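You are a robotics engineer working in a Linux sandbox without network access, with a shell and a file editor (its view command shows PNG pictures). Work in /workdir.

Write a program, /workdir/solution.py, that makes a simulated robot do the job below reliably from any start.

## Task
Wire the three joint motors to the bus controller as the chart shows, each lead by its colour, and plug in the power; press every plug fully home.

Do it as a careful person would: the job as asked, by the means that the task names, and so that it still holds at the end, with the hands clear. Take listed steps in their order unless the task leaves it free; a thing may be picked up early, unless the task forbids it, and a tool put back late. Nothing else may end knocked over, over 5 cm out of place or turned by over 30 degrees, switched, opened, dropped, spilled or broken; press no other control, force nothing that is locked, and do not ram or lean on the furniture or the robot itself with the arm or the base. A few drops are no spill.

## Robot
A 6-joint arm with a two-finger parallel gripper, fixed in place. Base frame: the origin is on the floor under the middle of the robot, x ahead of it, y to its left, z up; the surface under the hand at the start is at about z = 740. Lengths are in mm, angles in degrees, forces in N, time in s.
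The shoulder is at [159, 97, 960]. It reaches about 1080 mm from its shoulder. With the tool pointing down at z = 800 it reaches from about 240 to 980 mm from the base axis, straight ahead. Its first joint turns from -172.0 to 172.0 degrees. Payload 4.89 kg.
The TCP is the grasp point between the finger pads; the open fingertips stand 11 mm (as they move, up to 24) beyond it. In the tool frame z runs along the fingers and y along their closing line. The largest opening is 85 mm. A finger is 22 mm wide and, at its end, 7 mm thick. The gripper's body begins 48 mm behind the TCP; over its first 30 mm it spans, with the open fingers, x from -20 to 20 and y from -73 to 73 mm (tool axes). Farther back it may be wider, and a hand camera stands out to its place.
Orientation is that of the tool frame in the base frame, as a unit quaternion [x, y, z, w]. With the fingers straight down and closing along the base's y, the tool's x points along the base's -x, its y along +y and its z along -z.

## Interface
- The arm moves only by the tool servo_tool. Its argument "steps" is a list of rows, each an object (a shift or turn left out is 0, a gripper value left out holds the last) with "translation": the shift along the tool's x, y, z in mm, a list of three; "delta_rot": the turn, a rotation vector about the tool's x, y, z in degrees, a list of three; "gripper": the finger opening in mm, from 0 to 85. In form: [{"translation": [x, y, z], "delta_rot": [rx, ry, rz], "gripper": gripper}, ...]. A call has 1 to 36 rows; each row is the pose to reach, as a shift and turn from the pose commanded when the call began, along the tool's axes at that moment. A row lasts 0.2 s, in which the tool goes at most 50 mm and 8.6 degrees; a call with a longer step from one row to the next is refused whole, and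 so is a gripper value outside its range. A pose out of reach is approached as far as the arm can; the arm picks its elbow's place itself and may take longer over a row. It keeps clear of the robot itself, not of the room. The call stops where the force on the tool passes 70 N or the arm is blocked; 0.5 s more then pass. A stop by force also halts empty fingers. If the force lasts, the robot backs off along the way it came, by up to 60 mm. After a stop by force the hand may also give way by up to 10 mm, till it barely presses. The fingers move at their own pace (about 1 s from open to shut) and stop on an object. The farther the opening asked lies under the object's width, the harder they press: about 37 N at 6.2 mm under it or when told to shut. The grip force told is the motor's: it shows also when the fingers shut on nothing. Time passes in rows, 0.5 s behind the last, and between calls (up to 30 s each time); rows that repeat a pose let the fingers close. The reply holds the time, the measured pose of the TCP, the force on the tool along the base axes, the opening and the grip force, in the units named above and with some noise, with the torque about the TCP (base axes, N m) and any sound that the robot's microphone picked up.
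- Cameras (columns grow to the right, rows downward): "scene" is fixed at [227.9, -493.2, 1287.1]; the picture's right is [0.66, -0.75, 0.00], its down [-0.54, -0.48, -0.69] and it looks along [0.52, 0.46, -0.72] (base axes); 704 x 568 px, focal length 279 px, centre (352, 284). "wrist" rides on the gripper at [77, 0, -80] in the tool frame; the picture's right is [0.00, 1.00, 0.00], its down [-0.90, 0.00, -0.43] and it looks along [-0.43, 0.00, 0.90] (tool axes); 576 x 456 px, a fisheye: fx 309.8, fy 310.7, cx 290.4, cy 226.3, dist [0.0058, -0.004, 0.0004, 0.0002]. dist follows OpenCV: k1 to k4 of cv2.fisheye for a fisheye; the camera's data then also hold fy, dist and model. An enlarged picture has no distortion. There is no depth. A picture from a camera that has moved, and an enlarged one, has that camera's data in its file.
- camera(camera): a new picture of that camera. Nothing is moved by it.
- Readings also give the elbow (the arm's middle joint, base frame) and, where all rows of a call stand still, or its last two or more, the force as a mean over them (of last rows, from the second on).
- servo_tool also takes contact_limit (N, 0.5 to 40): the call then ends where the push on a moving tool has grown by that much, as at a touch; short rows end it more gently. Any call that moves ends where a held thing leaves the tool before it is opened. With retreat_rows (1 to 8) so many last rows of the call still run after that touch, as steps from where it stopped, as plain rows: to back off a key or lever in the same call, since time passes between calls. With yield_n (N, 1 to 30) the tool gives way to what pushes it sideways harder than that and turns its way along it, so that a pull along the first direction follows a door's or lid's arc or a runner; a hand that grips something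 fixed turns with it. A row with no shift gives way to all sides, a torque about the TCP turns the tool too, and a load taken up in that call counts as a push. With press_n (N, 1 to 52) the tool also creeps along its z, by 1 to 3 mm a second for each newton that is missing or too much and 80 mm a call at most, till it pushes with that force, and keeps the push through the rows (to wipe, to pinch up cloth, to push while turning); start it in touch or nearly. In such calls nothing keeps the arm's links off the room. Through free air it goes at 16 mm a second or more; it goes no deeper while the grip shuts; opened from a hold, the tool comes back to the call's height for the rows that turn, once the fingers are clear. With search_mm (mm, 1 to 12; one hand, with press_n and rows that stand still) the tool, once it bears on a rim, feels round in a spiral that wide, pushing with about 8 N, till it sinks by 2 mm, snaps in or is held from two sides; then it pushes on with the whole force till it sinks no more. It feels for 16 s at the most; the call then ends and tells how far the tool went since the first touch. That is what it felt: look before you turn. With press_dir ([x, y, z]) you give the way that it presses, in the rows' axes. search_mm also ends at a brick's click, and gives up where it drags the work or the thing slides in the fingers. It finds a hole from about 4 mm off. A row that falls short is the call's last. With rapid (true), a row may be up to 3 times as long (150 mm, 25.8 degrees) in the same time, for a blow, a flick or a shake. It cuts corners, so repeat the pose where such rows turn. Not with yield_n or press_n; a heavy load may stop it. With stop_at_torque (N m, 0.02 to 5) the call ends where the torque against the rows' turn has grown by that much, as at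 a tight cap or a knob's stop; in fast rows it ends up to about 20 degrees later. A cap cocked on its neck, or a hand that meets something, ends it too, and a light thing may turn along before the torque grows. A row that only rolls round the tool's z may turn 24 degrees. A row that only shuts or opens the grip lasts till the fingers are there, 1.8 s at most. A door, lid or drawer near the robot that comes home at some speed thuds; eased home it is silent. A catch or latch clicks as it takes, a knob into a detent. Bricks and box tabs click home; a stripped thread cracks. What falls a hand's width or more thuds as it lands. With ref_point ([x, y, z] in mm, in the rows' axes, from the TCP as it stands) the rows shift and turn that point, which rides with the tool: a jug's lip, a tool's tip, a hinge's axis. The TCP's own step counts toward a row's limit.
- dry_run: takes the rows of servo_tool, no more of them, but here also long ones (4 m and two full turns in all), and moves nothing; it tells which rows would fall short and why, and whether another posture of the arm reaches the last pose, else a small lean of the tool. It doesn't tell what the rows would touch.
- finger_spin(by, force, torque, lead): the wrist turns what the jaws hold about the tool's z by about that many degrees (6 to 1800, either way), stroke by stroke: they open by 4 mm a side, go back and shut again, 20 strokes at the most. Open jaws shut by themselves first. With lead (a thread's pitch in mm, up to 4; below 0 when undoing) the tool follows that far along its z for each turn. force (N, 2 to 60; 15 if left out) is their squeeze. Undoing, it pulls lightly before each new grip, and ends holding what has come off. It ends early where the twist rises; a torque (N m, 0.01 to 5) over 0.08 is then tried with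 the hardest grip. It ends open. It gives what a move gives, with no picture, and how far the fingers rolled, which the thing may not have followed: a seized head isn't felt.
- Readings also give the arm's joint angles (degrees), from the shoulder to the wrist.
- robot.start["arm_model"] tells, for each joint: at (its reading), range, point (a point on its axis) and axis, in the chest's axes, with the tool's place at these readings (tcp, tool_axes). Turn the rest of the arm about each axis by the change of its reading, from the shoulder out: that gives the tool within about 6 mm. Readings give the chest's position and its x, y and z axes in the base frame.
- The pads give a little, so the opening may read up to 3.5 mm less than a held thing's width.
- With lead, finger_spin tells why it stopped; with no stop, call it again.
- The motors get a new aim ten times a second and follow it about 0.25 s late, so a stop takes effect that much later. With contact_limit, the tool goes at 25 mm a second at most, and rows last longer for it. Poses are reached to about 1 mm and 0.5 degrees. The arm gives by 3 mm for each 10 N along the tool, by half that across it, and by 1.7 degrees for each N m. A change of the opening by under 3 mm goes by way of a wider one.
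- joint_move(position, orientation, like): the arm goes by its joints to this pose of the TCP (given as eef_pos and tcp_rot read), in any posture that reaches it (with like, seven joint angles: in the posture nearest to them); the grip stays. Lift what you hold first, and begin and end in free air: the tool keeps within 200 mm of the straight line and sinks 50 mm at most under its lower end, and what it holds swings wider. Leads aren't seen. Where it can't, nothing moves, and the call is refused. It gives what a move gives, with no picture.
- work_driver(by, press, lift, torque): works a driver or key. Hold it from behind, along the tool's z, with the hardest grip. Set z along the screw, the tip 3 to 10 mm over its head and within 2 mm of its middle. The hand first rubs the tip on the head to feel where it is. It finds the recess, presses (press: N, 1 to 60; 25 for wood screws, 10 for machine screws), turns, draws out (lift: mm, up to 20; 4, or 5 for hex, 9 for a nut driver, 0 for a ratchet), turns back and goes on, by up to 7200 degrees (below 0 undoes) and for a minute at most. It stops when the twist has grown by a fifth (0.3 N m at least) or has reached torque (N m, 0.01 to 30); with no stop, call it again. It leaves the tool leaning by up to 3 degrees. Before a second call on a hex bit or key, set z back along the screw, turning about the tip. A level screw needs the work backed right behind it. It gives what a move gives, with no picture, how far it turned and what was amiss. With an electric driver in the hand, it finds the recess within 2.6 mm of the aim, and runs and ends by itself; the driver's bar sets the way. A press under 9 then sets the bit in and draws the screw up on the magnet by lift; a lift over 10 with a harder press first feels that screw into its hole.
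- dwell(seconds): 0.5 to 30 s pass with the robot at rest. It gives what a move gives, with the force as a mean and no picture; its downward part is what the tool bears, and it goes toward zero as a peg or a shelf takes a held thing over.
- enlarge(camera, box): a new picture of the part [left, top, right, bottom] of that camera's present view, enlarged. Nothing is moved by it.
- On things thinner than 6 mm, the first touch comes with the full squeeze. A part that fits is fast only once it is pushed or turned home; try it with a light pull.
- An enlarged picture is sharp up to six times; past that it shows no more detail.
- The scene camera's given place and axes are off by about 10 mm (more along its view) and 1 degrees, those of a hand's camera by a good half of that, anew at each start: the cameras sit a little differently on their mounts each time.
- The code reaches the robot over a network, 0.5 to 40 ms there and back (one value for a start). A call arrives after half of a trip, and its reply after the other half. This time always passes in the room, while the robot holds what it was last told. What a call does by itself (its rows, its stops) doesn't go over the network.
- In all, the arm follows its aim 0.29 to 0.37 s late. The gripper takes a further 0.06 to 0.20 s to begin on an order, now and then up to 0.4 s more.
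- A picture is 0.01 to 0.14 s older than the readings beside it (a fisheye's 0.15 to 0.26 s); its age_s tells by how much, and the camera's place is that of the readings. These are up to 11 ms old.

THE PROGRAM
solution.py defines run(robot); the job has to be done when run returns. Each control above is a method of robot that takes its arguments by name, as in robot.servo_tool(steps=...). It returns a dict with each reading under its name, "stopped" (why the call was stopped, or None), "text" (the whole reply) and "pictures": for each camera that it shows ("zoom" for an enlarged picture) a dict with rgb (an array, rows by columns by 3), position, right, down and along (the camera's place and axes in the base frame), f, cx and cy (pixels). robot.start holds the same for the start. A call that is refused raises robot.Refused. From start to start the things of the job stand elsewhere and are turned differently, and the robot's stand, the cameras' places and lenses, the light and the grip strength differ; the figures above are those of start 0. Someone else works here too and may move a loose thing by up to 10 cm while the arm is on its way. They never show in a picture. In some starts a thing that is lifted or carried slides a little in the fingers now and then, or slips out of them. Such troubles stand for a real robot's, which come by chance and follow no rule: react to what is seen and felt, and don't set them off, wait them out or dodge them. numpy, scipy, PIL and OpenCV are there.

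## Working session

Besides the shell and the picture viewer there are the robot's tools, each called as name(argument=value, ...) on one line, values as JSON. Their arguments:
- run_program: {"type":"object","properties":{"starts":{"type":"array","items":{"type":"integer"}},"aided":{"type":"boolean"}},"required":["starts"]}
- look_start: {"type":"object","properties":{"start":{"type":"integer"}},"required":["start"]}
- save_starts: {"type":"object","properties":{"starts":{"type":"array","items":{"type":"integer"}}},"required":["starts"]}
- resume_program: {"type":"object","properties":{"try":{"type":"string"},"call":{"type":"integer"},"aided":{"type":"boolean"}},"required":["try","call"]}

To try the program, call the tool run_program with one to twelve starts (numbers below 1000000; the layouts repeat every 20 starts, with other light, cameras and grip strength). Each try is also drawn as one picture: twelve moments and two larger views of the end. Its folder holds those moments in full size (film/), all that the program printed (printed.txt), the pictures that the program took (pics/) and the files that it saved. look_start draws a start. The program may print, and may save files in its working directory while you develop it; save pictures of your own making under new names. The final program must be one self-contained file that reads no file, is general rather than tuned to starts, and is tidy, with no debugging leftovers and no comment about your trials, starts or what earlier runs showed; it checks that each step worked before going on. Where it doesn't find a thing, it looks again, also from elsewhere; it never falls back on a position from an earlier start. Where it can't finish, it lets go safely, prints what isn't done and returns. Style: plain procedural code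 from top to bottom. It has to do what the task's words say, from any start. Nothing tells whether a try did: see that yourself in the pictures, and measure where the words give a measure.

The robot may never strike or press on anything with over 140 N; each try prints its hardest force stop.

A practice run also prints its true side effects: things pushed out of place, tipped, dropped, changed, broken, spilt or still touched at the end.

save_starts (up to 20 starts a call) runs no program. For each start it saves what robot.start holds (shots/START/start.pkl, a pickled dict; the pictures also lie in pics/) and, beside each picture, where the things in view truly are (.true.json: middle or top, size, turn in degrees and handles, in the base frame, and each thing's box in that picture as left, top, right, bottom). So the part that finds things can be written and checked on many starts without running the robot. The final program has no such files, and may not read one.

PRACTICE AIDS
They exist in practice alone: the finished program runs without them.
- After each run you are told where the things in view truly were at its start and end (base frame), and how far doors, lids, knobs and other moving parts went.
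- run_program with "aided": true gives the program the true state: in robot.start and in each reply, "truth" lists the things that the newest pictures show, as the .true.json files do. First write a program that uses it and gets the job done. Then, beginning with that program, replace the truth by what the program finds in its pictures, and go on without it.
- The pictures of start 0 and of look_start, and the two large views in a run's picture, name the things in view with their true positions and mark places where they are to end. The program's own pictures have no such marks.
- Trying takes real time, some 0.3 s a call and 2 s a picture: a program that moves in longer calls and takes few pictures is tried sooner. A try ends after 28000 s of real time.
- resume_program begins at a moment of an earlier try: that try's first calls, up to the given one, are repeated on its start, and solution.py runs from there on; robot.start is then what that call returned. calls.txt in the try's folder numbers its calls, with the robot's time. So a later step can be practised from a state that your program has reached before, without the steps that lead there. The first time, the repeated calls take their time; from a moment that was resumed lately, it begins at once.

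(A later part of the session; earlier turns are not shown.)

```bash
cd /workdir && cat src/30_plugs.py src/35_chart.py src/40_loose.py
```

```text
# ---------------------------------------------------------------- seeing plugs

def ramp(x, low, high):
    return np.clip((x - low) / (high - low), 0, 1)


def paints(job, cam):
    """How surely each pixel shows each lead's colour or bare metal, judged against the table top."""
    if not hasattr(cam, "paint"):
        rgb = cv2.GaussianBlur(cam.rgb.astype(np.float32), (0, 0), 0.6 if cam.dist is not None else 1.0)
        r, g, b = cv2.split(np.log((rgb + 6) / (job.wood + 6)).astype(np.float32))
        red, blue, light = r - g, b - g, (r + g + b) / 3
        plain = ramp(blue, -0.15, -0.03) * ramp(-blue, -0.7, -0.55)
        cam.paint = {
            "orange": ramp(red, 0.16, 0.3) * ramp(-blue, 0.02, 0.16) * ramp(r, -0.75, -0.45),
            "yellow": ramp(-blue - 1.3 * abs(red), 0.1, 0.28) * ramp(g, -0.75, -0.45),
            "green": ramp(-red - 0.3 * abs(blue), 0.12, 0.35) * ramp(-blue, -0.1, 0.05),
            "black": ramp(blue - red - 0.25 * light, 0.2, 0.42) * ramp(-light, 0.35, 0.6) * plain,
            "metal": ramp(blue - red, 0.1, 0.26) * ramp(light, -0.95, -0.65) * plain}
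    return cam.paint


def ring(x, radius):
    angles = np.arange(16) * np.pi / 8
    return np.column_stack([np.full(16, x), radius * np.cos(angles), radius * np.sin(angles)])


def block(low, high):
    return np.array([[x, y, z] for x in (low[0], high[0]) for y in (low[1], high[1]) for z in (low[2], high[2])], float)


def nose_length(colour):
    return BARREL_LENGTH if colour == "black" else NOSE_LENGTH


def plug_parts(colour):
    """Corner points of the plug's convex parts, about the middle of its body."""
    half = np.array([BODY_LENGTH, BODY_WIDTH, BODY_HEIGHT]) / 2
    outward = np.array([unit(v) for v in np.ndindex(2, 2, 2) if any(v)])
    body = (block(-np.ones(3), np.ones(3))[:, None] * (half - BODY_ROUND + BODY_ROUND * outward)).reshape(-1, 3)
    boot = np.vstack([ring(-half[0], BOOT[0]), ring(-half[0] - BOOT[2], BOOT[1])])
    tip = half[0] + nose_length(colour)
    if colour == "black":
        nose = np.vstack([ring(half[0], BARREL[0]), ring(tip - BARREL[1], BARREL[0]), ring(tip, BARREL[2])])
    else:
        w, h, c = NOSE
        nose = np.vstack([block([half[0], -w, -h], [tip - c, w, h]), block([tip, c - w, c - h], [tip, w - c, h - c])])
    return body, boot, nose


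def inside(hull, pixels, margin):
    return np.array([cv2.pointPolygonTest(hull, (float(u), float(v)), True) > -margin for u, v in pixels], bool)


def outline(cam, plug):
    """Points on the plug's outline (in its own frame), their normals in the picture, and which are metal."""
    parts = plug_parts(plug.colour)
    pixels = [project(cam, plug.p + part @ plug.R.T).astype(np.float32) for part in parts]
    orders = [cv2.convexHull(uv, returnPoints=False)[:, 0] for uv in pixels]
    per_mm = cam.f[0] / np.linalg.norm(plug.p - cam.p)
    points, normals, metal = [], [], []
    for k, hidden_by in enumerate((1, 0, 0)):
        corner, uv = parts[k][orders[k]], pixels[k][orders[k]]
        corner, uv = np.vstack([corner, corner[:1]]), np.vstack([uv, uv[:1]])
        sides = np.diff(uv, axis=0)
        run = np.r_[0, np.cumsum(np.linalg.norm(sides, axis=1))]
        spots = np.arange(0.5 * per_mm, run[-1], 0.9 * per_mm)
        side = np.searchsorted(run, spots, side="right") - 1
        local = np.column_stack([np.interp(spots, run, corner[:, axis]) for axis in range(3)])
        normal = sides[side][:, ::-1] * [1, -1] / np.diff(run)[side, None]
        keep = ~inside(pixels[hidden_by][orders[hidden_by]], project(cam, plug.p + local @ plug.R.T), 0.8 * per_mm)
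        if k == 1:
            keep &= local[:, 0] > local[:, 0].min() + 1.5
        points.append(local[keep]), normals.append(normal[keep]), metal.append(np.full(keep.sum(), k == 2))
    return np.vstack(points), np.vstack(normals), np.concatenate(metal), per_mm


def find_edges(job, cam, plug, reach):
    """For each outline point, the nearest edge of the right paint along its normal."""
    points, normals, metal, per_mm = outline(cam, plug)
    if plug.held:
        clear = between_fingers(job, cam, plug.p + points @ plug.R.T, abs(points[:, 1]) > BODY_WIDTH / 2 - 1.2)
        points, normals, metal = points[clear], normals[clear], metal[clear]
    start = project(cam, plug.p + points @ plug.R.T)
    step, lag = 0.1, 6
    offsets = np.arange(-round(reach / step) - lag, round(reach / step) + lag + 1) * step
    uv = (start[:, None] + normals[:, None] * offsets[None, :, None] * per_mm).astype(np.float32)

    def along(image):
        return cv2.remap(image, uv[..., 0], uv[..., 1], cv2.INTER_LINEAR, borderMode=cv2.BORDER_REPLICATE)

    paint = paints(job, cam)
    own = np.where(metal[:, None], along(paint["metal"]), along(paint[plug.colour]))
    drop = np.maximum(own[:, :-2 * lag] - own[:, 2 * lag:], 0)
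    colours = along(np.sqrt(cam.rgb.astype(np.float32)))
    sharp = np.linalg.norm(colours[:, lag + 2:2 - lag] - colours[:, lag - 2:-2 - lag], axis=2)
    score = sharp * drop * (1 - 0.3 * (offsets[lag:-lag] / reach) ** 2)
    best = score.argmax(1)
    near = abs(np.arange(score.shape[1]) - best[:, None]) <= 3
    weight = near * (sharp * ramp(drop, 0, 0.3)) ** 3 + 1e-9
    offset = (weight * offsets[lag:-lag]).sum(1) / weight.sum(1)
    rows = np.arange(len(best))
    sure = ramp(drop[rows, best], 0.2, 0.6) * ramp(sharp[rows, best], 0.4, 1.2)
    return SimpleNamespace(points=points, normals=normals, metal=metal, per_mm=per_mm, offset=offset, sure=sure,
                           pixels=start + normals * offset[:, None] * per_mm)


def between_fingers(job, cam, points, on_flank):
    """Which points the camera sees past the shut fingers and out of the pads' shadow."""
    eye, spots = (cam.p - job.p) @ job.R, (points - job.p) @ job.R
    share = np.clip((FINGER_WIDTH / 2 - spots[:, 0]) / (eye[0] - spots[:, 0]), 0, 1)
    crossing = spots + share[:, None] * (eye - spots)
    return (spots[:, 0] > FINGER_WIDTH / 2 + 1) | (abs(crossing[:, 1] - job.grip_offset) < job.gap / 2 - 0.2) & ~on_flank


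def shifted(plug, change):
    return SimpleNamespace(**{**vars(plug), "p": plug.p + plug.R @ change[:3], "R": plug.R @ turn(change[3:])})


def fit_plug(job, views, guess, spread, reaches=(4, 2.5, 1.2, 0.7, 0.7)):
    """Fit the plug's outline to the views; spread says how far each coordinate may stray from the guess."""
    change = np.zeros(6)
    for reach in reaches:
        edges = [find_edges(job, cam, shifted(guess, change), reach) for cam in views]

        def misfit(x):
            plug = shifted(guess, x)
            misses = [((project(cam, plug.p + e.points @ plug.R.T) - e.pixels) * e.normals).sum(1) / e.per_mm * e.sure
                      for cam, e in zip(views, edges)]
            misses = np.concatenate(misses) / (0.2 * reach)
            return np.r_[0.2 * reach * np.sign(misses) * np.sqrt(np.log1p(misses ** 2)), x / spread]

        change = least_squares(misfit, change, max_nfev=15).x
    plug = shifted(guess, change)
    edges = [find_edges(job, cam, plug, 0.7) for cam in views]
    plug.support = float(np.concatenate([(e.sure * (abs(e.offset) < 0.4))[~e.metal] for e in edges]).mean())
    plug.edges = edges
    return plug


# ---------------------------------------------------------------- the chart

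def box_mean(image, dx, dy, width, height):
    """At each pixel, the mean over a box whose middle lies dx, dy from it."""
    return np.roll(cv2.blur(image, (width, height)), (-dy, -dx), (0, 1))


def wire_ends(ink, dark):
    """The two pixels where a wire of this ink most surely leaves a black square downward."""
    beside = np.maximum(box_mean(ink, -13, 16, 3, 11), box_mean(ink, 13, 16, 3, 11))
    score = box_mean(ink, 0, 12, 3, 21) * box_mean(dark * (1 - ink), 0, -5, 11, 5) * (1 - beside)
    ends = []
    for _ in range(2):
        _, best, _, (u, v) = cv2.minMaxLoc(score)
        if best > 0.25:
            ends.append((u, v))
        score[:, max(u - 25, 0):u + 25] = 0
    return ends


def wiring_in(job, cam):
    """Which two sockets each lead joins. The diagram's squares are the supply, then the sockets in their order."""
    sight = unit(at(job, 165, -300, 150) - cam.p)
    grid = plane_grid(cam.p + 400 * sight, -job.left, np.cross(job.left, sight), 900, 480, 0.6)
    rgb = resample(cam, cam.rgb, grid).astype(np.float32) + 4
    paper = cv2.dilate(cv2.blur(rgb, (5, 5)), np.ones((41, 41), np.uint8))
    r, g, b = cv2.split(np.log(rgb / paper))
    dark = ramp(-(r + g + b) / 3, 0.5, 0.95)
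    inks = {"orange": ramp(r - g, 0.2, 0.36) * ramp(r, -0.9, -0.6),
            "yellow": ramp(g - b - 1.5 * abs(r - g), 0.05, 0.25) * ramp(g, -0.9, -0.6),
            "green": ramp(g - r, 0.12, 0.3)}
    ends = {colour: wire_ends(ink, dark) for colour, ink in inks.items()}
    points = np.array([end for pair in ends.values() for end in pair], float)
    if len(points) < 6:
        return None
    x = np.arange(dark.shape[1])
    line = np.polyfit(*points.T, 1)
    on_line = map_coordinates(cv2.blur(dark + sum(inks.values()), (3, 3)), [np.polyval(line, x) - 5, x], order=1) > 0.5
    squares = np.sort([x[run[0]].mean() for run in blobs(on_line[None], 9) if run.sum() < 45])
    before = int(np.sum(squares < points[:, 0].min() - 12))
    if before < 2 or abs(np.polyval(line, points[:, 0]) - points[:, 1]).max() > 5:
        return None
    squares = squares[before - 2:]
    wiring = {colour: sorted(int(abs(squares - u).argmin()) - 1 for u, _ in pair) for colour, pair in ends.items()}
    used = {socket for pair in wiring.values() for socket in pair}
    in_squares = all(abs(squares - u).min() < 8 for u in points[:, 0])
    return wiring if in_squares and len(used) == 6 and max(used) < SOCKET_COUNT else None


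def read_chart(job):
    """The wiring, as soon as two views of the chart agree on it."""
    readings = []
    for right, back, height in ((130, 70, 260), (200, 70, 260), (260, 110, 280), (70, 110, 280), (165, 150, 320),
                                (165, 30, 230)):
        place_camera(job, at(job, right, back, height), hand_frame(job.heading, 56))
        wiring = wiring_in(job, look(job))
        dbg("chart", wiring)
        if wiring is not None and wiring in readings:
            return wiring
        readings.append(wiring)
    raise GiveUp("the chart cannot be read")

# ---------------------------------------------------------------- finding loose plugs

def plug_at(colour, p, R, held=False):
    return SimpleNamespace(colour=colour, p=np.asarray(p, float), R=R, held=held)


def home_pose(job, colour, socket):
    return plug_at(colour, job.sockets[socket] - BODY_LENGTH / 2 * job.ahead, level_frame(job.heading))


def in_row(job, points):
    """Points as (to the right, in front, above the table) of the row's origin."""
    return (np.asarray(points) - job.origin) @ np.column_stack([-job.left, -job.ahead, UP])


def free_sockets(job, colour):
    return [socket for socket in job.wiring[colour] if socket not in job.seated]


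def wired(job):
    return [colour for colour in LEAD_COLOURS if not free_sockets(job, colour)]


def seated_solids(job):
    plugs = [home_pose(job, colour, socket) for socket, colour in job.seated.items()]
    return [plug.p + block([-20, -9.5, -8], [15, 9.5, 8.5]) @ plug.R.T for plug in plugs]


def open_view(job, cam, name, solids=()):
    """1 where the picture can show a lead's paint: not on the open fingers or the solids, nor, if dull, on the boxes."""
    solids = [*solids, *(cam.hand_p + block([-14, side * 40, -30], [14, side * 75, 14]) @ cam.hand_R.T for side in (1, -1))]
    if name in ("black", "metal"):
        solids += [np.array([at(job, *corner) for corner in block([right, -110, 0], [right + 20, 1, BOX_HEIGHT + 2])])
                   for right in range(-160, 380, 20)]
    mask = np.ones(cam.rgb.shape[:2], np.float32)
    for solid in solids:
        if ((solid - cam.p) @ cam.R[:, 2]).min() > 5:
            cv2.fillConvexPoly(mask, cv2.convexHull(project(cam, solid).clip(-9000, 9000).round().astype(np.int32)), 0)
    return mask


def plug_scores(own, metal):
    """For each point of a plan view, how well a plug fits there, and its best direction."""
    own = own * (cv2.dilate(cv2.erode(own, disc(32 / PLAN_STEP)), disc(50 / PLAN_STEP)) < 0.5)
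    x, y = np.meshgrid(*[np.arange(-32, 33, PLAN_STEP, np.float32)] * 2)
    best, direction = np.full(own.shape, -9.0, np.float32), np.zeros(own.shape)
    for angle in range(0, 360, 15):
        c, s = np.cos(np.radians(angle)), np.sin(np.radians(angle))
        ahead, aside = x * c + y * s, abs(y * c - x * s)

        def zone(first, last, inner, outer):
            area = (ahead >= first) & (ahead <= last) & (aside >= inner) & (aside <= outer)
            return (area / area.sum()).astype(np.float32)

        painted = (0.8 * zone(-13, 13, 0, 6.5) + 0.2 * zone(-30, -16, 0, 2) - 0.35 * zone(-13, 13, 11, 14)
                   - 0.3 * zone(18, 26, 0, 5) - 0.2 * zone(-28, -18, 6, 9))
        score = cv2.filter2D(own, -1, painted) + cv2.filter2D(metal, -1, 0.15 * zone(17, 24, 0, 4))
        direction[score > best] = angle
        best = np.maximum(best, score)
    return best, direction


def lies_over(top, under):
    """Whether the top mask cuts the other in two, as a cable does that crosses over another."""
    parts = blobs(under, 30)[:4]
    bridge, met = cv2.dilate(top.astype(np.uint8), disc(5)), 0
    for part in parts:
        grown = part.astype(np.uint8)
        for _ in range(6):
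            grown = cv2.dilate(grown, disc(5)) & bridge
        met = met + grown
    return np.max(met) > 1


def look_over(job, needed):
    """Find the loose plugs of each colour, from left to right; map what lies on the table and which lead over which."""
    grid = plane_grid(at(job, 200, 120, 8), -job.left, -job.ahead, 760, 268, PLAN_STEP)
    job.plan = SimpleNamespace(grid=grid, paint={colour: np.zeros(grid.shape[:2]) for colour in job.wiring},
                               over={colour: set() for colour in job.wiring})
    sightings = {colour: [] for colour in job.wiring}
    dbg("look", cams := [])
    stations = [(290, 170, 290, -6), (70, 170, 290, -6), (-30, 200, 230, 0), (180, 230, 200, 10), (430, 170, 260, -6)]
    for count, (right, back, height, pitch) in enumerate(stations):
        place_camera(job, at(job, right, back, height), hand_frame(job.heading, pitch), gap=85)
        cam = look(job)
        plan = {name: resample(cam, layer * open_view(job, cam, name, seated_solids(job)), grid)
                for name, layer in paints(job, cam).items()}
        dbg("look", cams.append(cam))
        fine = plane_grid(at(job, right, 150, 8), -job.left, -job.ahead, 340, 230, 1.0)
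        masks = {colour: resample(cam, paints(job, cam)[colour], fine) > 0.35 for colour in job.wiring}
        for colour in LEAD_COLOURS:
            job.plan.over[colour] |= {top for top in masks if top != colour and lies_over(masks[top], masks[colour])}
        loose = {}
        for colour in job.wiring:
            job.plan.paint[colour] = np.maximum(job.plan.paint[colour], plan[colour])
            if free_sockets(job, colour):
                scores, direction = plug_scores(plan[colour], plan["metal"])
                peaks = (scores == cv2.dilate(scores, disc(25 / PLAN_STEP))) & (scores > 0.4)
                for p, angle, score in zip(grid[peaks], direction[peaks], scores[peaks]):
                    plug = plug_at(colour, p - 1.5 * UP, level_frame(job.heading - 90 - angle))
                    plug.score, plug.sight = score - np.linalg.norm((p - cam.p)[:2]) / 1500, unit(p - cam.p)
                    sightings[colour].append(plug)
            plugs = sorted(sightings[colour], key=lambda plug: -plug.score)
            plugs = [a for k, a in enumerate(plugs) if all(np.linalg.norm(a.p - b.p) > 16 for b in plugs[:k])]
            loose[colour] = sorted(plugs[:len(free_sockets(job, colour))], key=lambda plug: -plug.p @ job.left)
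        if count and all(sum(plug.score > 0.6 for plug in loose[c]) == len(free_sockets(job, c)) for c in needed):
            break
    dbg("over", {c: [(*in_row(job, q.p)[:2].round().astype(int).tolist(), round(wrap(heading_of(q.R[:, 0]) - job.heading)), round(float(q.score), 2)) for q in v] for c, v in loose.items() if v})
    keep("over", cams, loose)
    dbg("under", {c: v for c, v in job.plan.over.items() if v})
    return loose


def close_views(job, point, radius):
    views = []
    for back, left, height in ((85, 85, 172), (0, 0, 195), (85, -85, 172)):
        place_camera(job, point - back * job.ahead + left * job.left + height * UP, hand_frame(job.heading), gap=85)
        views.append(look_closely(job, point, radius))
    return views


def best_fit(job, views, starts):
    """The best of the fits from several starting poses; None if the plug is not there."""
    best = None
    for start in starts:
        plug = fit_plug(job, views, start, np.array([15, 15, 10, 50, 30, 60]), (6, 4, 2.5, 1.2, 0.7))
        if best is None or plug.support > best.support:
            best = plug
        if best.support > (0.6 if plug.colour == "black" else 0.85):
            break
    return best if best.support > 0.35 else None


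def inspect(job, guess):
    """A loose plug's pose (it may lie raised, tilted or on its side) and the clutter round it."""
    views = close_views(job, guess.p - 15 * guess.R[:, 0], 78)
    starts = [plug_at(guess.colour, guess.p + guess.sight * rise / guess.sight[2],
                      guess.R @ turn([0, pitch, 0]) @ turn([roll, 0, 0]))
              for rise, pitch in ((0, 0), (8, 20), (8, -20), (16, 50), (28, 0), (28, 40)) for roll in (0, 90, 45, -45)]
    plug = best_fit(job, views, starts)
    keep("inspect", views, guess, plug)
    return plug, clutter(job, views, guess.p - 15 * guess.R[:, 0])


def clutter(job, views, around):
    """For each paint, the points of a plan grid where the views agree on it, raised to its height there."""
    plan = plane_grid(np.array([*around[:2], job.table]), -job.left, -job.ahead, 150, 150, PLAN_STEP)
    heights = np.arange(-9, 64, 1.5)
    space = (plan + heights[:, None, None, None] * UP).reshape(-1, plan.shape[1], 3)
    maps = [project(cam, space).astype(np.float32) for cam in views]
    found = {}
    for name in (*job.wiring, "metal"):
        seen, possible = [], 1.0
        for cam, uv in zip(views, maps):
            blur, known = 0.7 * cam.f[0] / np.linalg.norm(around - cam.p), open_view(job, cam, name)
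            paint = cv2.GaussianBlur(paints(job, cam)[name], (0, 0), blur) * known
            hidden = np.maximum(1 - known, 0.5 * np.minimum(sum(paints(job, cam)[c] for c in job.wiring), 1))
            seen.append(cv2.remap(paint, uv, None, cv2.INTER_LINEAR))
            possible = np.minimum(possible, cv2.remap(np.maximum(paint, hidden), uv, None, cv2.INTER_LINEAR, borderValue=1))
        filled = np.minimum(possible, np.median(seen, axis=0)).reshape(len(heights), *plan.shape[:2])
        height = np.tensordot(heights, filled ** 4, 1) / ((filled ** 4).sum(0) + 1e-9)
        there = (filled.max(0) > 0.4) & (height > -3)
        found[name] = plan[there] + np.maximum(height[there], 2)[:, None] * UP
    return found
```

```bash
cd /workdir && cat src/45_grips.py src/50_work.py
```

```text
# ---------------------------------------------------------------- choosing a grip

def is_flat(plug):
    return abs(plug.R[2, 2]) >= abs(plug.R[2, 1])


def hindrance(points, tips, heading, gap, inner):
    """How many of the points lie where the fingers and their links come down and shut to the inner width."""
    x, y, z = ((points - tips) @ level_frame(heading)).T
    out = abs(y) - gap / 2
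    in_finger = (abs(x) < FINGER_WIDTH / 2 + 1) & (abs(y) > inner / 2) & (out < 15)
    underside = np.where(in_finger, np.interp(out, [8, 15], [0, 8]), np.interp(out, [14, 28, 32, 55], [37, 43, 50, 85]))
    return float((ramp(z + 2 - underside, 0, 3) * (abs(x) < np.where(out < 5, 21, 16))).sum())


def grip_cost(job, points, grip):
    """Cables in the way count little, the boxes and the seated plugs much."""
    hard = [at(job, right, back, BOX_HEIGHT) for right in range(-160, 380, 4) for back in (2, -10)]
    for socket in job.seated:
        hard += [job.sockets[socket] + side * job.left - back * job.ahead + 6 * UP
                 for side in (-8, 0, 8) for back in range(0, 36, 4)]
    shape = grip.tips, grip.heading, grip.gap, grip.inner
    return hindrance(points, *shape) + 30 * hindrance(np.array(hard), *shape)


def without_plug(found, plug):
    """The clutter that is not the plug itself."""
    rest = []
    for name, points in found.items():
        x, y, _ = ((points - plug.p) @ level_frame(heading_of(plug.R[:, 0]))).T
        own = (x > -28) & (x < 31) & (abs(y) < (11 if name == plug.colour else 9.5))
        rest.append(points[~own] if name in (plug.colour, "metal") else points)
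    return np.vstack(rest)


def pinned(found, plug):
    """Whether another lead lies over the plug or over its cable close behind it."""
    own = found[plug.colour]
    own = own[np.linalg.norm(own - plug.p, axis=1) < 65]
    others = np.vstack([points for name, points in found.items() if name not in (plug.colour, "metal")])
    apart = others[:, None] - own[None]
    over = (np.linalg.norm(apart[..., :2], axis=2) < 3) & (apart[..., 2] > 2.5)
    return over.any(1).sum() >= 3


def new_grip(job, tips, way, gap, inner):
    """A grip along a way. If that points off the row, the hand takes it backward and swings it halfway round."""
    off = wrap(heading_of(way) - job.heading)
    backward = abs(off) > 125
    return SimpleNamespace(tips=tips, gap=gap, inner=inner, heading=job.heading + wrap(off + 180 * backward),
                           swing=-100 * np.sign(off) * backward)


def body_grip(job, plug, found):
    """The best grip across the plug's body."""
    points, frame, grips = without_plug(found, plug), level_frame(heading_of(plug.R[:, 0])), []
    for along in (-2, 1, -5, -8, -11):
        for gap, aside in ((23, 0), (20, 0), (23, 1.5), (23, -1.5)):
            for rise in (0, 3):
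                tips = plug.p + along * plug.R[:, 0] + aside * frame[:, 1]
                tips[2] = max(tips[2] - 4, job.table + 2.5) + rise
                grip = new_grip(job, tips, plug.R[:, 0], gap, 12)
                awkward = 0.15 * abs(along + 2) + 0.3 * (23 - gap) + 0.5 * abs(aside) + 0.5 * rise
                grip.cost = grip_cost(job, points, grip) + awkward + 100 * (abs(plug.R[2, 0]) > 0.6)
                grips.append(grip)
    return min(grips, key=lambda grip: grip.cost)


def cable_grip(job, plug, found):
    """The best grip on the cable a little way behind the plug, or None."""
    own, points = found[plug.colour], np.vstack(list(found.values()))
    reached = np.linalg.norm(own - plug.p, axis=1) < 20
    linked = np.linalg.norm(own[:, None] - own[None], axis=2) < 12
    for _ in range(12):
        reached = linked[reached].any(0)
    grips = []
    for point in own[reached][::2]:
        near = own[np.linalg.norm(own - point, axis=1) < 10]
        distance = np.linalg.norm(point - plug.p)
        if not 27 < distance < 95 or len(near) < 10:
            continue
        _, spread, axes = np.linalg.svd((near - near.mean(0))[:, :2], full_matrices=False)
        if spread[1] > 0.5 * spread[0]:
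            continue
        tips = near.mean(0) - 5 * UP
        tips[2] = max(tips[2], job.table + 0.7)
        way = axes[0] * np.sign(axes[0] @ (plug.p - point)[:2])
        grip = new_grip(job, tips, way, 14, 8)
        grip.trail, grip.cost = distance, grip_cost(job, points, grip) + abs(distance - 45) / 15
        grips.append(grip)
    return min(grips, key=lambda grip: grip.cost, default=None)


# ---------------------------------------------------------------- choosing a place

def loop_of(job, colour):
    """Roughly where a lead will hang, seen from above, once both its ends are in."""
    first, last = job.sockets[job.wiring[colour], :2]
    t = np.linspace(0, 1, 40)[:, None]
    for reach in range(20, 260, 5):
        bow = first + (last - first) * t * t * (3 - 2 * t) - (39 + 3 * reach * t * (1 - t)) * job.ahead[:2]
        if np.linalg.norm(np.diff(bow, axis=0), axis=1).sum() > CABLE_LENGTH:
            break
    return np.vstack([np.linspace(first, bow[0], 5), bow, np.linspace(bow[-1], last, 5)])


def shade(job, colours):
    """A plan picture of how much too near these leads will hang for the fingers. Near the row they need more room."""
    for colour in set(colours) - set(job.shades):
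        job.shades[colour] = np.full(job.plan.grid.shape[:2], -99.0)
        for point in loop_of(job, colour):
            need = np.interp((job.origin[:2] - point) @ job.ahead[:2], [30, 70], [36, 21])
            job.shades[colour] = np.maximum(job.shades[colour], need - np.linalg.norm(job.plan.grid[..., :2] - point, axis=2))
    return np.max([np.full(job.plan.grid.shape[:2], -99.0)] + [job.shades[colour] for colour in colours], axis=0)


def is_covered(job, plug, colours):
    return on_plan(job, shade(job, colours), plug.p + np.outer([10, -3, -16], plug.R[:, 0])).max() > 0


def on_plan(job, image, points):
    """What a plan picture holds at these points."""
    right, back, _ = np.moveaxis(in_row(job, points) - in_row(job, job.plan.grid[0, 0]), -1, 0)
    return map_coordinates(image.astype(np.float32), [back / PLAN_STEP, right / PLAN_STEP], order=0)


def would_twist(job, plug, goals):
    """Whether the way to each goal leads over a lead that lies on this plug's own, which would wind them together."""
    above = sum((job.plan.paint[top] > 0.4 for top in job.plan.over[plug.colour]), np.zeros(job.plan.grid.shape[:2]))
    above = cv2.dilate(above, disc(3))
    return np.max([on_plan(job, above, plug.p + (goals - plug.p) * t) for t in np.linspace(0.1, 1, 25)], axis=0) > 0


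def free_spot(job, plug, before=(), trail=25.0):
    """The nearest roomy place for a plug that points at the row, clear of the leads wired before it, and its cost."""
    grid = job.plan.grid
    right, back, _ = np.moveaxis(in_row(job, grid), -1, 0)
    distance = np.linalg.norm(grid - plug.p, axis=2)
    taken = sum((paint > 0.4) & ((name != plug.colour) | (distance > 60)) for name, paint in job.plan.paint.items())
    room = cv2.distanceTransform((taken == 0).astype(np.uint8), cv2.DIST_L2, 5) * PLAN_STEP
    cost = distance + np.maximum(back - in_row(job, plug.p)[1], 0) + 150 * would_twist(job, plug, grid)
    cost += 3 * np.maximum(35 * job.tows[plug.colour] - distance, 0)
    for behind, wanted in ((-16, 14), (0, 26), (22, 12), (max(trail, 45), 5)):
        cost += 10 * np.maximum(wanted - np.roll(room, -round(behind / PLAN_STEP), 0), 0)
    for behind in (-10, 16):
        cost += 8 * np.maximum(np.roll(shade(job, [*wired(job), *before]), -round(behind / PLAN_STEP), 0) + 9, 0)
    if plug.other is not None:
        cost += np.interp(plug.side * (right - in_row(job, plug.other.p)[0]), [-200, 35, 75], [2500, 50, 0])
        span = np.linalg.norm(grid - trail * job.ahead - plug.other.p + 25 * plug.other.R[:, 0], axis=2)
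        cost += 20 * np.maximum(span + trail - CABLE_LENGTH + 20, 0)
    cost += 1e4 * ((back < 55) | (back + trail > 220) | (right < -75) | (right > (60 if plug.colour == "black" else 470)))
    spot = grid[np.unravel_index(cost.argmin(), cost.shape)]
    return np.array([*spot[:2], job.table + BODY_HEIGHT / 2]), cost.min()

# ---------------------------------------------------------------- picking up and putting down

def take(job, grip):
    """Come down to a grip and shut the fingers. Returns False if something was in the way."""
    R = hand_frame(grip.heading)
    p = grip.tips + FINGER_REACH * UP - job.grip_offset * R[:, 1]
    clear = np.array([*p[:2], job.table + CARRY_HEIGHT + FINGER_REACH])
    if not (move(job, clear, R, gap=grip.gap, rest=2) and move(job, p + 24 * UP, pace=20, contact_limit=5)
            and creep(job, p + 14 * UP, R, 2)):
        return False
    move(job, p, R, pace=5, contact_limit=4)
    dbg("down", (job.p - p) @ level_frame(grip.heading))
    if job.p[2] > p[2] + 3:
        return False
    if job.p[2] < p[2] - 0.8 or job.reply["stopped"]:
        move(job, job.aim_p + 0.8 * UP)
    set_fingers(job, 0)
    return True


def take_plug(job, plug, grip):
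    """Grip the plug's body. Returns its pose in the hand's frame, or None."""
    width = BODY_WIDTH if is_flat(plug) else BODY_HEIGHT
    if not take(job, grip) or not width - 1.5 < job.gap < width + 1.3:
        return None
    p = (plug.p - job.p) @ job.R
    p[1] = job.grip_offset
    axis = plug.R[:, 0] @ job.R
    R = turn([0, np.degrees(np.arctan2(-axis[2], axis[0])), 0]) @ turn([0 if is_flat(plug) else 90, 0, 0])
    return plug_at(plug.colour, p, R, held=True)


def holding(job):
    return 10 < job.gap < 18


def let_go(job):
    """Open a little, so as to spare the neighbours, and rise clear."""
    if job.reply["finger_force"] > 3:
        set_fingers(job, max(job.gap + 7.5, 14))
    move(job, np.array([*job.aim_p[:2], max(job.aim_p[2], job.table + CARRY_HEIGHT + FINGER_REACH)]), pace=15)


def hand_pose_for(hold, p, R):
    """Where the hand must be to put the held plug at this pose."""
    hand = R @ hold.R.T
    return p - hand @ hold.p, hand


def carry(job, p, R, height=CARRY_HEIGHT):
    """Lift the fingertips to the height, cross over and come down to the pose. False if the lead snags or slips."""
    level = max(job.table + height - 4 + FINGER_REACH, p[2])
    start = job.aim_p - max(38 - in_row(job, job.aim_p)[1], 0) * job.ahead
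    for goal, frame in (([*start[:2], level], job.aim_R), ([*p[:2], level], R), (p, R)):
        if not move(job, goal, frame, pace=12, contact_limit=6):
            return False
    return True


def lower_and_let_go(job):
    """Let go where the hand is, but first bring what it holds down as far as it goes easily."""
    if job.reply["finger_force"] > 3 and job.gap > 1.5:
        move(job, np.array([*job.aim_p[:2], job.table + FINGER_REACH + 6]), pace=5, contact_limit=3)
    let_go(job)


def put_down(job, hold, spot, swing=0):
    """Lay the held plug at the spot with the hand swung from the row; one that lay on its side is tipped over."""
    dbg("put at", in_row(job, spot), swing)
    pitch = 0 if swing else np.degrees(np.arcsin(hold.R[2, 0]))
    R = hand_frame(job.heading + swing, float(np.clip(pitch, -20, 20)))
    p = spot - R @ hold.p
    p[2] = max(p[2] + 0.5 + 27 * abs((R @ hold.R)[2, 0]), job.table + 3 + FINGER_REACH)
    if not is_flat(hold):
        job.roll_way = -job.roll_way
        roll = turn(50 * job.roll_way * R[:, 0])
        p, R = spot + 10 * UP + roll @ (p - spot), roll @ R
    if carry(job, p, R, CARRY_HEIGHT if job.seated else 35):
        let_go(job)
    else:
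        lower_and_let_go(job)


def tow(job, plug, grip, before):
    """Draw a plug that cannot be gripped out into the open by its cable."""
    if not take(job, grip) or not 1.5 < job.gap < 9.5:
        let_go(job)
        return
    spot, _ = free_spot(job, plug, before, grip.trail)
    dbg("tow to", in_row(job, spot))
    p = spot - grip.trail * job.ahead + (FINGER_REACH - 2) * UP
    R = hand_frame(job.heading + grip.swing)
    if carry(job, p + 35 * (job.ahead + UP), R, 60) and move(job, p, R, pace=8, contact_limit=5):
        let_go(job)
    else:
        lower_and_let_go(job)


# ---------------------------------------------------------------- plugging in

def see_hold(job, hold):
    """How the plug sits in the fingers now; None if it is not made out."""
    guess = plug_at(hold.colour, job.p + job.R @ hold.p, job.R @ hold.R, held=True)
    cam = look_closely(job, guess.p, 34)
    plug = None
    for ahead, up, pitch in ((0, 0, 0), (0, -4, 0), (-4, 0, 0), (4, 0, 0), (0, -2, 15), (0, -2, -15), (0, -8, 0), (-8, 0, 0)):
        start = shifted(guess, np.array([ahead, 0, up, 0, pitch, 0]))
        fit = fit_plug(job, [cam], start, np.array([4, 3, 3, 1, 8, 2]), (2, 1.2, 0.7, 0.7))
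        if plug is None or fit.support > plug.support + 0.1:
            plug = fit
        if plug.support > (0.65 if hold.colour == "black" else 0.85):
            break
    dbg("hold", (plug.p - guess.p) @ guess.R, turn_of(guess.R.T @ plug.R), plug.support)
    keep("hold", cam, guess, plug, job.p, job.R, job.gap)
    if plug.support < 0.45:
        return None
    # One view tells depth and tilt poorly, so a small change in them counts only in part.
    change = np.r_[(plug.p - guess.p) @ guess.R, turn_of(guess.R.T @ plug.R)]
    if abs(change[2]) < 2 and abs(change[4]) < 5:
        plug = shifted(guess, change * [0.4, 1, 0.4, 0, 0.4, 0.4])
    seen = plug_at(hold.colour, (plug.p - job.p) @ job.R, job.R.T @ plug.R, held=True)
    job.grip_offset += 0.5 * (seen.p[1] - job.grip_offset)
    return seen


def press_home(job, p, socket):
    """Push on till the plug bottoms, then ease off. True if it snapped in or the hand got to p."""
    snapped, push = "snap" in job.reply["text"], 0
    for _ in range(24):
        if not move(job, job.aim_p + (1.5 if push < 9 else 1.0) * job.ahead, pace=2, rest=2) or not holding(job):
            return False
        snapped |= "snap" in job.reply["text"]
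        push, beyond = -job.force @ job.ahead, (job.p - p) @ job.ahead
        if push > (15 if snapped or beyond < -7 else 19) or beyond > 6:
            break
    dbg("pressed", snapped, (job.p - p) @ level_frame(job.heading))
    move(job, job.aim_p + job.ahead * ((job.p - job.aim_p) @ job.ahead), pace=3)
    if snapped:
        job.pressed.add(socket)
    return snapped or beyond > -0.5


def insert(job, hold, socket):
    """Carry the held plug to its socket and press it home. Returns whether that worked."""
    home = home_pose(job, hold.colour, socket)
    nose = nose_length(hold.colour)
    if not carry(job, *hand_pose_for(hold, home.p - (nose + 14) * job.ahead, home.R)):
        return False
    for aside, up in ((0, 0), (0, 1.8), (0, -1.8), (1.5, 0), (-1.5, 0)):
        hold = see_hold(job, hold) if holding(job) else None
        if hold is None:
            return False
        p, R = hand_pose_for(hold, home.p + aside * job.left + up * UP, home.R)
        if not creep(job, p - (nose + 3) * job.ahead, R, 4):
            return False
        move(job, p - 2 * job.ahead, R, pace=1.8, contact_limit=9)
        dbg("pushed", (job.p - p) @ home.R, job.force @ home.R)
        if holding(job) and (p - job.p) @ job.ahead < nose - 1 and press_home(job, p, socket):
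            return True
        move(job, p - (nose + 14) * job.ahead, R, pace=5)
    return False


def in_socket(job, plug, socket):
    """Whether the plug's nose is in the socket at all."""
    off = plug.p + (BODY_LENGTH / 2 + nose_length(plug.colour)) * plug.R[:, 0] - job.sockets[socket]
    return off @ job.ahead > -1 and np.linalg.norm(np.cross(off, job.ahead)) < 5


def is_home(job, plug, socket):
    short = (home_pose(job, plug.colour, socket).p - plug.p) @ job.ahead
    return short < 0.6 and np.linalg.norm(np.cross(plug.R[:, 0], job.ahead)) < 0.045


def check_socket(job, colour, socket):
    """Look at the plug in a socket. Returns its pose, or None, and the views."""
    home = home_pose(job, colour, socket)
    starts = [shifted(home, np.array([-out, 0, -droop / 3, 0, -droop, 0])) for out, droop in ((0, 0), (6, 0), (6, 15))]
    views = close_views(job, home.p - 10 * job.ahead, 55)
    plug = best_fit(job, views, starts)
    keep("socket", views, home, plug)
    dbg("socket", socket, *(() if plug is None else ((plug.p - home.p) @ home.R, turn_of(home.R.T @ plug.R), plug.support)))
    return plug if plug is not None and in_socket(job, plug, socket) else None, views


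def make_sure(job, colour, socket):
    """Look whether the socket holds its plug; press that again unless it snapped in and is seen to be fully home."""
    job.seated.pop(socket, None)
    job.confirmed.discard(socket)
    home = home_pose(job, colour, socket)
    for presses_left in (3, 2, 1, 0):
        plug, views = check_socket(job, colour, socket)
        if plug is None:
            job.pressed.discard(socket)
            return
        if is_home(job, plug, socket) and (socket in job.pressed or not presses_left):
            job.confirmed.add(socket)
        if socket in job.confirmed or not presses_left:
            break
        hold = take_plug(job, plug, body_grip(job, plug, clutter(job, views, home.p)))
        if hold is not None:
            p, R = hand_pose_for(hold, home.p, home.R)
            move(job, p + job.ahead * ((job.p - p) @ job.ahead), R, pace=2)
            if press_home(job, p, socket):
                job.pressed.add(socket)
        let_go(job)
    job.seated[socket] = colour
```

```bash
cd /workdir && cat src/60_main.py src/90_dev.py src/95_faults.py; cat lg.sh show.py ed.py; ls runs
```

```text
# ---------------------------------------------------------------- the order of work

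def pair_up(job, loose):
    """Give each loose plug its socket, its lead's other plug, and its side: -1 for the left end, 1 for the right."""
    for colour, plugs in loose.items():
        sockets = free_sockets(job, colour)
        if len(plugs) < len(sockets):
            sockets = sorted(sockets, key=lambda k: sum(np.linalg.norm(job.sockets[k] - plug.p) for plug in plugs))
        ends = plugs + [home_pose(job, colour, k) for k in job.wiring[colour] if k in job.seated]
        for plug, socket in zip(plugs, sockets):
            plug.socket, plug.side = socket, 1 if socket == job.wiring[colour][-1] else -1
            plug.other = next((end for end in ends if end is not plug), None)


def first_end_cost(job, plug, before, places):
    """What it costs to plug this end in first. Its other end gets drawn along and should come to lie in the open."""
    if len(free_sockets(job, plug.colour)) < 2 or plug.other is None:
        return 0
    socket, other = in_row(job, job.sockets[plug.socket]), in_row(job, places[plug.other.socket])
    apart = plug.side * (socket[0] - other[0])
    rest = at(job, socket[0] - plug.side * np.clip(apart, 95, 180), 0.75 * other[1] + 15, 0)
    near = [np.linalg.norm((p - rest)[:2]) for k, p in places.items()
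            if not any(k in job.wiring[colour] for colour in (plug.colour, *before))]
    return (100 * (apart < 45) + min(2 * max(on_plan(job, shade(job, [*wired(job), *before]), rest[None])[0] + 8, 0), 45)
            + max(35 - min(near, default=35), 0) + np.linalg.norm(places[plug.socket] - job.sockets[plug.socket]) / 100)


def openings(job, order, loose, spots):
    """The steps that can begin wiring the leads one by one in this order, each with the cost of the whole."""
    places = {plug.socket: plug.p for plugs in loose.values() for plug in plugs}
    total, asides = 0, []
    for k, colour in enumerate(order):
        before, half_wired = order[:k], len(free_sockets(job, colour)) < len(job.wiring[colour])
        total += 25 * len(job.plan.over[colour] & set(order[k + 1:])) + 30 * k * half_wired
        for plug in (plug for plug in loose[colour] if is_covered(job, plug, before)):
            key = plug.socket, frozenset(before)
            if key not in spots:
                spots[key] = free_spot(job, plug, before)
            effort = 10 + spots[key][1] / 8 + 25 * half_wired + 12 * job.moved_aside[plug.socket]
            total += min(effort, 70)
            if effort < 70:
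                places[plug.socket] = spots[key][0]
                if is_covered(job, plug, order[:1]):
                    asides.append((plug, before, effort))
    ends = [[first_end_cost(job, plug, order[:k], places) for plug in loose[colour]] for k, colour in enumerate(order)]
    total += sum(min(costs, default=0) for costs in ends)
    steps = [SimpleNamespace(cost=total + effort / 20, plug=plug, before=before) for plug, before, effort in asides]
    for plug, cost in zip(loose[order[0]], ends[0]):
        cost += 45 * would_twist(job, plug, job.sockets[plug.socket][None] - 41 * job.ahead)[0] - min(ends[0])
        steps.append(SimpleNamespace(cost=total + cost + sum(75 - effort for *_, effort in asides), plug=plug, before=()))
    dbg("order", "".join(c[0] for c in order), round(float(total)), [(q.socket, in_row(job, places[q.socket])[:2].round().astype(int).tolist()) for c in order for q in loose[c] if places[q.socket] is not q.p], [np.round(e).astype(int).tolist() for e in ends])
    return steps


def next_steps(job, colours, loose):
    """What can be done now, cheapest first: a plug into its socket, or aside from the leads to be wired before it."""
    pair_up(job, loose)
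    spots, last = {}, () if "black" in colours else ("black",)
    steps = [step for order in permutations(colours) for step in openings(job, order + last, loose, spots)]
    steps.sort(key=lambda step: step.cost)
    dbg("steps", [(s.plug.colour[0] + "LR"[s.plug.side > 0] + (" aside" if s.before else ""), round(float(s.cost))) for s in steps[:5]])
    return steps


def grips_for(job, guess):
    """Look closely at a loose plug. Returns its pose and the ways to take it, by the body or by the cable."""
    seen, found = inspect(job, guess)
    colour, plug, grips = guess.colour, guess, []
    job.unseen[colour] = job.unseen[colour] + 1 if seen is None else 0
    if seen is not None:
        plug = SimpleNamespace(**{**vars(guess), "p": seen.p, "R": seen.R})
        for socket in job.wiring[colour]:
            if in_socket(job, plug, socket):
                job.seated[socket] = colour
                return plug, []
        grips.append(body_grip(job, plug, found))
        grips[0].cost += 8 * pinned(found, plug) + 14 * job.misses[colour]
        dbg("seen", plug.colour, in_row(job, plug.p), "head", wrap(heading_of(plug.R[:, 0]) - job.heading), "up", plug.R[2], seen.support, "cost", grips[0].cost, grips[0].gap, (grips[0].tips - plug.p) @ level_frame(grips[0].heading))
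    grip = cable_grip(job, plug, found)
    if grip is not None and job.unseen[colour] != 1:
        grip.cost += 12 + 6 * job.tows[colour]
        grips.append(grip)
    return plug, grips


def do_step(job, plug, grip, before):
    """Put a loose plug in its socket; or lay it down afresh if it lies badly or other leads are to be wired before it."""
    colour = plug.colour
    if grip.inner < 10:
        dbg("tow", in_row(job, grip.tips), grip.cost)
        tow(job, plug, grip, before)
        job.tows[colour] += 1
        job.misses[colour] = 0
        return
    hold = take_plug(job, plug, grip)
    if hold is None:
        dbg("missed", job.gap)
        let_go(job)
        job.misses[colour] += 1
    elif before or grip.swing or not is_flat(hold) or abs(hold.R[2, 0]) > 0.35:
        put_down(job, hold, free_spot(job, plug, before)[0], grip.swing)
    elif insert(job, hold, plug.socket):
        let_go(job)
        job.seated[plug.socket] = colour
        job.misses[colour] = job.tows[colour] = 0
    elif holding(job):
        put_down(job, hold, free_spot(job, plug)[0])
    else:
        let_go(job)
        make_sure(job, colour, plug.socket)


def advance(job, colours):
    """Look over the table and take the best step toward wiring these leads."""
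    loose = look_over(job, colours)
    best, looked_at = None, {}
    for step in next_steps(job, colours, loose):
        if best is not None and best[0] < step.cost + 5:
            break
        if id(step.plug) not in looked_at:
            looked_at[id(step.plug)] = grips_for(job, step.plug)
        plug, grips = looked_at[id(step.plug)]
        for grip in grips:
            if best is None or step.cost + grip.cost < best[0]:
                best = step.cost + grip.cost, plug, grip, step
    if best is not None:
        _, plug, grip, step = best
        dbg("do", plug.colour, plug.socket, "aside" if step.before else "")
        job.moved_aside[plug.socket] += bool(step.before)
        do_step(job, plug, grip, step.before)
        return
    for colour in colours:
        for socket in free_sockets(job, colour):
            make_sure(job, colour, socket)


def wire(job, colours):
    """Plug in these leads, the power last, then look at every plug; go on till all of them are in."""
    for _ in range(40):
        pending = [colour for colour in colours if free_sockets(job, colour)]
        if pending:
            advance(job, [colour for colour in pending if colour != "black"] or pending)
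            continue
        for socket, colour in sorted(job.seated.items()):
            make_sure(job, colour, socket)
        if not any(free_sockets(job, colour) for colour in colours):
            return
    raise GiveUp("too many tries")


def finish(job):
    """Let go of whatever is held and draw the hand up and back, clear of the work."""
    if job.reply["finger_force"] > 3:
        lower_and_let_go(job)
    move(job, np.array([*job.aim_p[:2], max(job.aim_p[2], job.table + 220)]), pace=25)
    if job.seated:
        move(job, at(job, 150, 110, 280), hand_frame(job.heading))


def run(robot):
    job = begin(robot)
    try:
        find_row(job)
        survey_sockets(job)
        dbg("mount", job.mount_error, "table", job.table, job.wood)
        job.wiring = {**read_chart(job), "black": [0]}
        wire(job, LEAD_COLOURS)
        wire(job, [*LEAD_COLOURS, "black"])
    except (GiveUp, robot.Refused) as trouble:
        print("Stopped:", trouble)
    finish(job)
    missing = [f"{colour} in socket {socket + 1} from the left" for colour, sockets in job.wiring.items()
               for socket in sockets if socket not in job.confirmed]
    if job.wiring and not missing:
        print("Done: every plug is home.")
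    else:
        print("Not done:", ", ".join(missing) or "nothing is plugged in")


# ======== development wrapper (not part of the final program)
_real_run = run
_trace = []
_log = []


class _Spy:
    def __init__(self, robot):
        self._r, self.start, self.Refused, self.n = robot, robot.start, robot.Refused, 0
        self.faults, self.rng = 0, np.random.default_rng(int(robot.start['pictures']['wrist']['rgb'].sum()))

    def __getattr__(self, name):
        f = getattr(self._r, name)

        def call(**kw):
            import inspect as I
            self.n += 1
            st = I.stack()
            names = [s.function for s in st]
            if FAULT and name == "servo_tool" and "carry" in names and len(kw["steps"]) > 4 and self.faults < FAULT_MAX and self.rng.random() < FAULT:
                self.faults += 1
                k = int(self.rng.integers(2, len(kw["steps"])))
                rows = [dict(r) for r in kw["steps"][:k]]
                rows[-1]["gripper"] = 24.0
                f(steps=rows + [rows[-1]] * 2)
                self._r.dwell(seconds=0.6)
                r = f(steps=[{"translation": [0, 0, 0], "gripper": 0.0}])
                r["stopped"] = "injected drop"
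                dbg("INJECTED DROP at", in_row(_jobs[0], r["eef_pos"]), "gap", r["finger_gap"], "call", self.n)
                self.n += 2
                return r
            r = f(**kw)
            who = ">".join(s.function for s in st[1:5][::-1])
            if "eef_pos" in r and name != "camera":
                job = _jobs[0]
                extra = [l for l in r["text"].split("\n") if l.startswith(("heard", "stopped")) or "short" in l or "reach" in l]
                opts = {k: v for k, v in kw.items() if k != "steps"}
                want = job.aim_p + job.aim_R @ np.array(kw["steps"][-1]["translation"]) if "steps" in kw else job.aim_p
                fr = (lambda v: in_row(job, v)) if hasattr(job, "sockets") else (lambda v: np.array(v))
                F = np.array(r.get("mean force", r["wrist_force"]))
                if hasattr(job, "sockets"):
                    F = F @ np.column_stack([-job.left, -job.ahead, UP])
                _trace.append(f"{self.n} {r['clock']:.1f} {who} n={len(kw.get('steps', []))} {opts} aim{fr(want).round(1)} at{fr(r['eef_pos']).round(1)} F{F.round(1)} gap {r['finger_gap']} {np.round(r['joint angles']).astype(int).tolist()} {extra}")
            else:
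                _trace.append(f"{self.n} {who} {name}")
            if "truth" in r:
                _truths.append((self.n, r["truth"]))
            return r
        return call


FAULT, FAULT_MAX = 0, 3
_jobs = []
_truths = []
_begin = begin


def begin(robot):
    _jobs.append(_begin(robot))
    return _jobs[0]


def dbg(*a):
    _trace.append("# " + " ".join(str(np.round(x, 2)) if isinstance(x, (np.ndarray, float, np.floating)) else str(x) for x in a))


def _slim(o):
    if isinstance(o, SimpleNamespace):
        d = {k: _slim(v) for k, v in vars(o).items() if k not in ("paint", "plan", "grid", "edges", "robot", "other", "reply")}
        if isinstance(d.get("rgb"), np.ndarray):
            d["rgb"] = cv2.imencode(".jpg", d["rgb"], [cv2.IMWRITE_JPEG_QUALITY, 94, cv2.IMWRITE_JPEG_SAMPLING_FACTOR, cv2.IMWRITE_JPEG_SAMPLING_FACTOR_444])[1].tobytes()
        return SimpleNamespace(**d)
    if isinstance(o, (list, tuple)):
        return type(o)(_slim(v) for v in o)
    if type(o) is dict:
        return {k: _slim(v) for k, v in o.items()}
    return o


def keep(*a):
    _log.append((len(_trace), *_slim(a)))


def run(robot):
    import pickle, traceback, resource, time
    try:
        _real_run(_Spy(robot))
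    except Exception:
        print("CRASH", traceback.format_exc()[-1500:])
    dbg("peak MB", resource.getrusage(resource.RUSAGE_SELF).ru_maxrss // 1024, "cpu s", round(time.process_time()))
    open("trace.txt", "w").write("\n".join(_trace))
    pickle.dump({"job": vars(_slim(_jobs[0])), "log": _log, "truth": _truths}, open("out.pkl", "wb"))


# ======== injected faults (practice only)
MODES = dict(drop=0.2, half=0.2, slide=0.25, side=0.12)
_f = SimpleNamespace(n=0, rng=None)


def _chance(job, mode):
    if _f.rng is None:
        _f.rng = np.random.default_rng(int(job.robot.start['pictures']['wrist']['rgb'].sum()) + 1)
    if _f.n < 5 and _f.rng.random() < MODES[mode]:
        _f.n += 1
        dbg("INJECTED", mode, "call", job.robot.n)
        return True


_see_hold, _press_home, _take_plug, _insert = see_hold, press_home, take_plug, insert


def see_hold(job, hold):
    if _chance(job, "drop"):
        set_fingers(job, 23)
        job.robot.dwell(seconds=0.6)
        set_fingers(job, 0)
    return _see_hold(job, hold)


def press_home(job, p, socket):
    import inspect as I
    if I.stack()[1].function == "insert" and _chance(job, "half"):
        move(job, job.aim_p - _f.rng.uniform(0, 5) * job.ahead, pace=3)
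        return True
    return _press_home(job, p, socket)


def take_plug(job, plug, grip):
    import inspect as I
    if I.stack()[1].function == "do_step" and _chance(job, "slide"):
        shift = level_frame(grip.heading) @ [_f.rng.uniform(-6, 6), 0, _f.rng.uniform(0, 5)]
        grip.tips = grip.tips + shift
        pitch = _f.rng.uniform(-10, 10)
        dbg("slid by", shift @ level_frame(grip.heading), pitch)
        hold = _take_plug(job, plug, grip)
        if hold is not None:
            hold.p = hold.p + shift @ job.R
            hold.R = hold.R @ turn([0, pitch, 0])
        return hold
    return _take_plug(job, plug, grip)


def insert(job, hold, socket):
    if _chance(job, "side"):
        spot = job.p + job.R @ hold.p
        hold.R = hold.R @ turn([90, 0, 0])
        put_down(job, hold, spot)
        return False
    return _insert(job, hold, socket)
grep '^#' /workdir/runs/$1/trace.txt | grep -vE "^# (order|look|chart|mount|down${2:+|$2})" | tr -s ' ' | sed "s/'//g; s/orange/o/g; s/yellow/y/g; s/green/g/g; s/black/b/g; s/^# //; s/, /,/g" | cut -c1-170
import sys, solution as S, dev, numpy as np, cv2, glob
from solution import *
d=sys.argv[1]; a,b=int(sys.argv[2]),int(sys.argv[3])
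job,o=dev.loadjob('runs/'+d)
T=open('runs/'+d+'/trace.txt').read().split('\n')
L=[l for l in o['log'] if l[1]=='over'][a:b]
ims=[]
for k,l in enumerate(L):
    grid=plane_grid(at(job,160,115,8),-job.left,-job.ahead,580,300,1.0)
    cams=l[2] if isinstance(l[2],list) else [l[2]]
    if len(cams)>1:
        A,B=[resample(c,c.rgb,grid) for c in cams[:2]]
        if in_row(job,cams[0].p)[0]<in_row(job,cams[1].p)[0]: A,B=B,A
        im=B.copy(); im[:,310:]=A[:,310:]
    else: im=resample(cams[0],cams[0].rgb,grid)
    im=np.clip(im[:,:,::-1]*1.35,0,255).astype(np.uint8).copy()
    n=[t for t in T[:l[0]] if t[0]!='#'][-1].split()[0]
    cv2.putText(im,f'{a+k} c{n}',(500,290),0,0.5,(255,255,255),1); ims.append(im)
while len(ims)%3: ims.append(ims[0]*0)
cv2.imwrite('tmp/a.png',np.vstack([np.hstack(ims[i:i+3]) for i in range(0,len(ims),3)]))
def sub(path, *pairs):
    s=open(path).read()
    for a,b in pairs:
        assert a in s, (path,a)
        s=s.replace(a,b)
    open(path,'w').write(s)
def cut(path, a, b, new):
    s=open(path).read(); i=s.index(a); j=s.index(b,i+1) if b else len(s)
    open(path,'w').write(s[:i]+new+s[j:])
002_start1
003_start0
004_start0
005_start0
006_start0
007_start1
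007_start10
007_start3
007_start9
008_start1
008_start11
008_start16
008_start18
008_start3
008_start5
009_start0
010_start18
010_start2
010_start6
011_start18
012_start0
012_start1
012_start11
012_start9
013_start10
013_start14
013_start3
013_start4
013_start5
013_start9
014_start20
014_start21
014_start22
014_start26
014_start27
014_start36
014_start38
015_start11
015_start12
015_start13
015_start15
015_start17
015_start18
015_start7
015_start8
016_start12
016_start15
016_start19
016_start2
016_start6
016_start7
017_start140
017_start141
017_start143
017_start144
017_start145
017_start149
017_start150
017_start154
017_start156
017_start158
```

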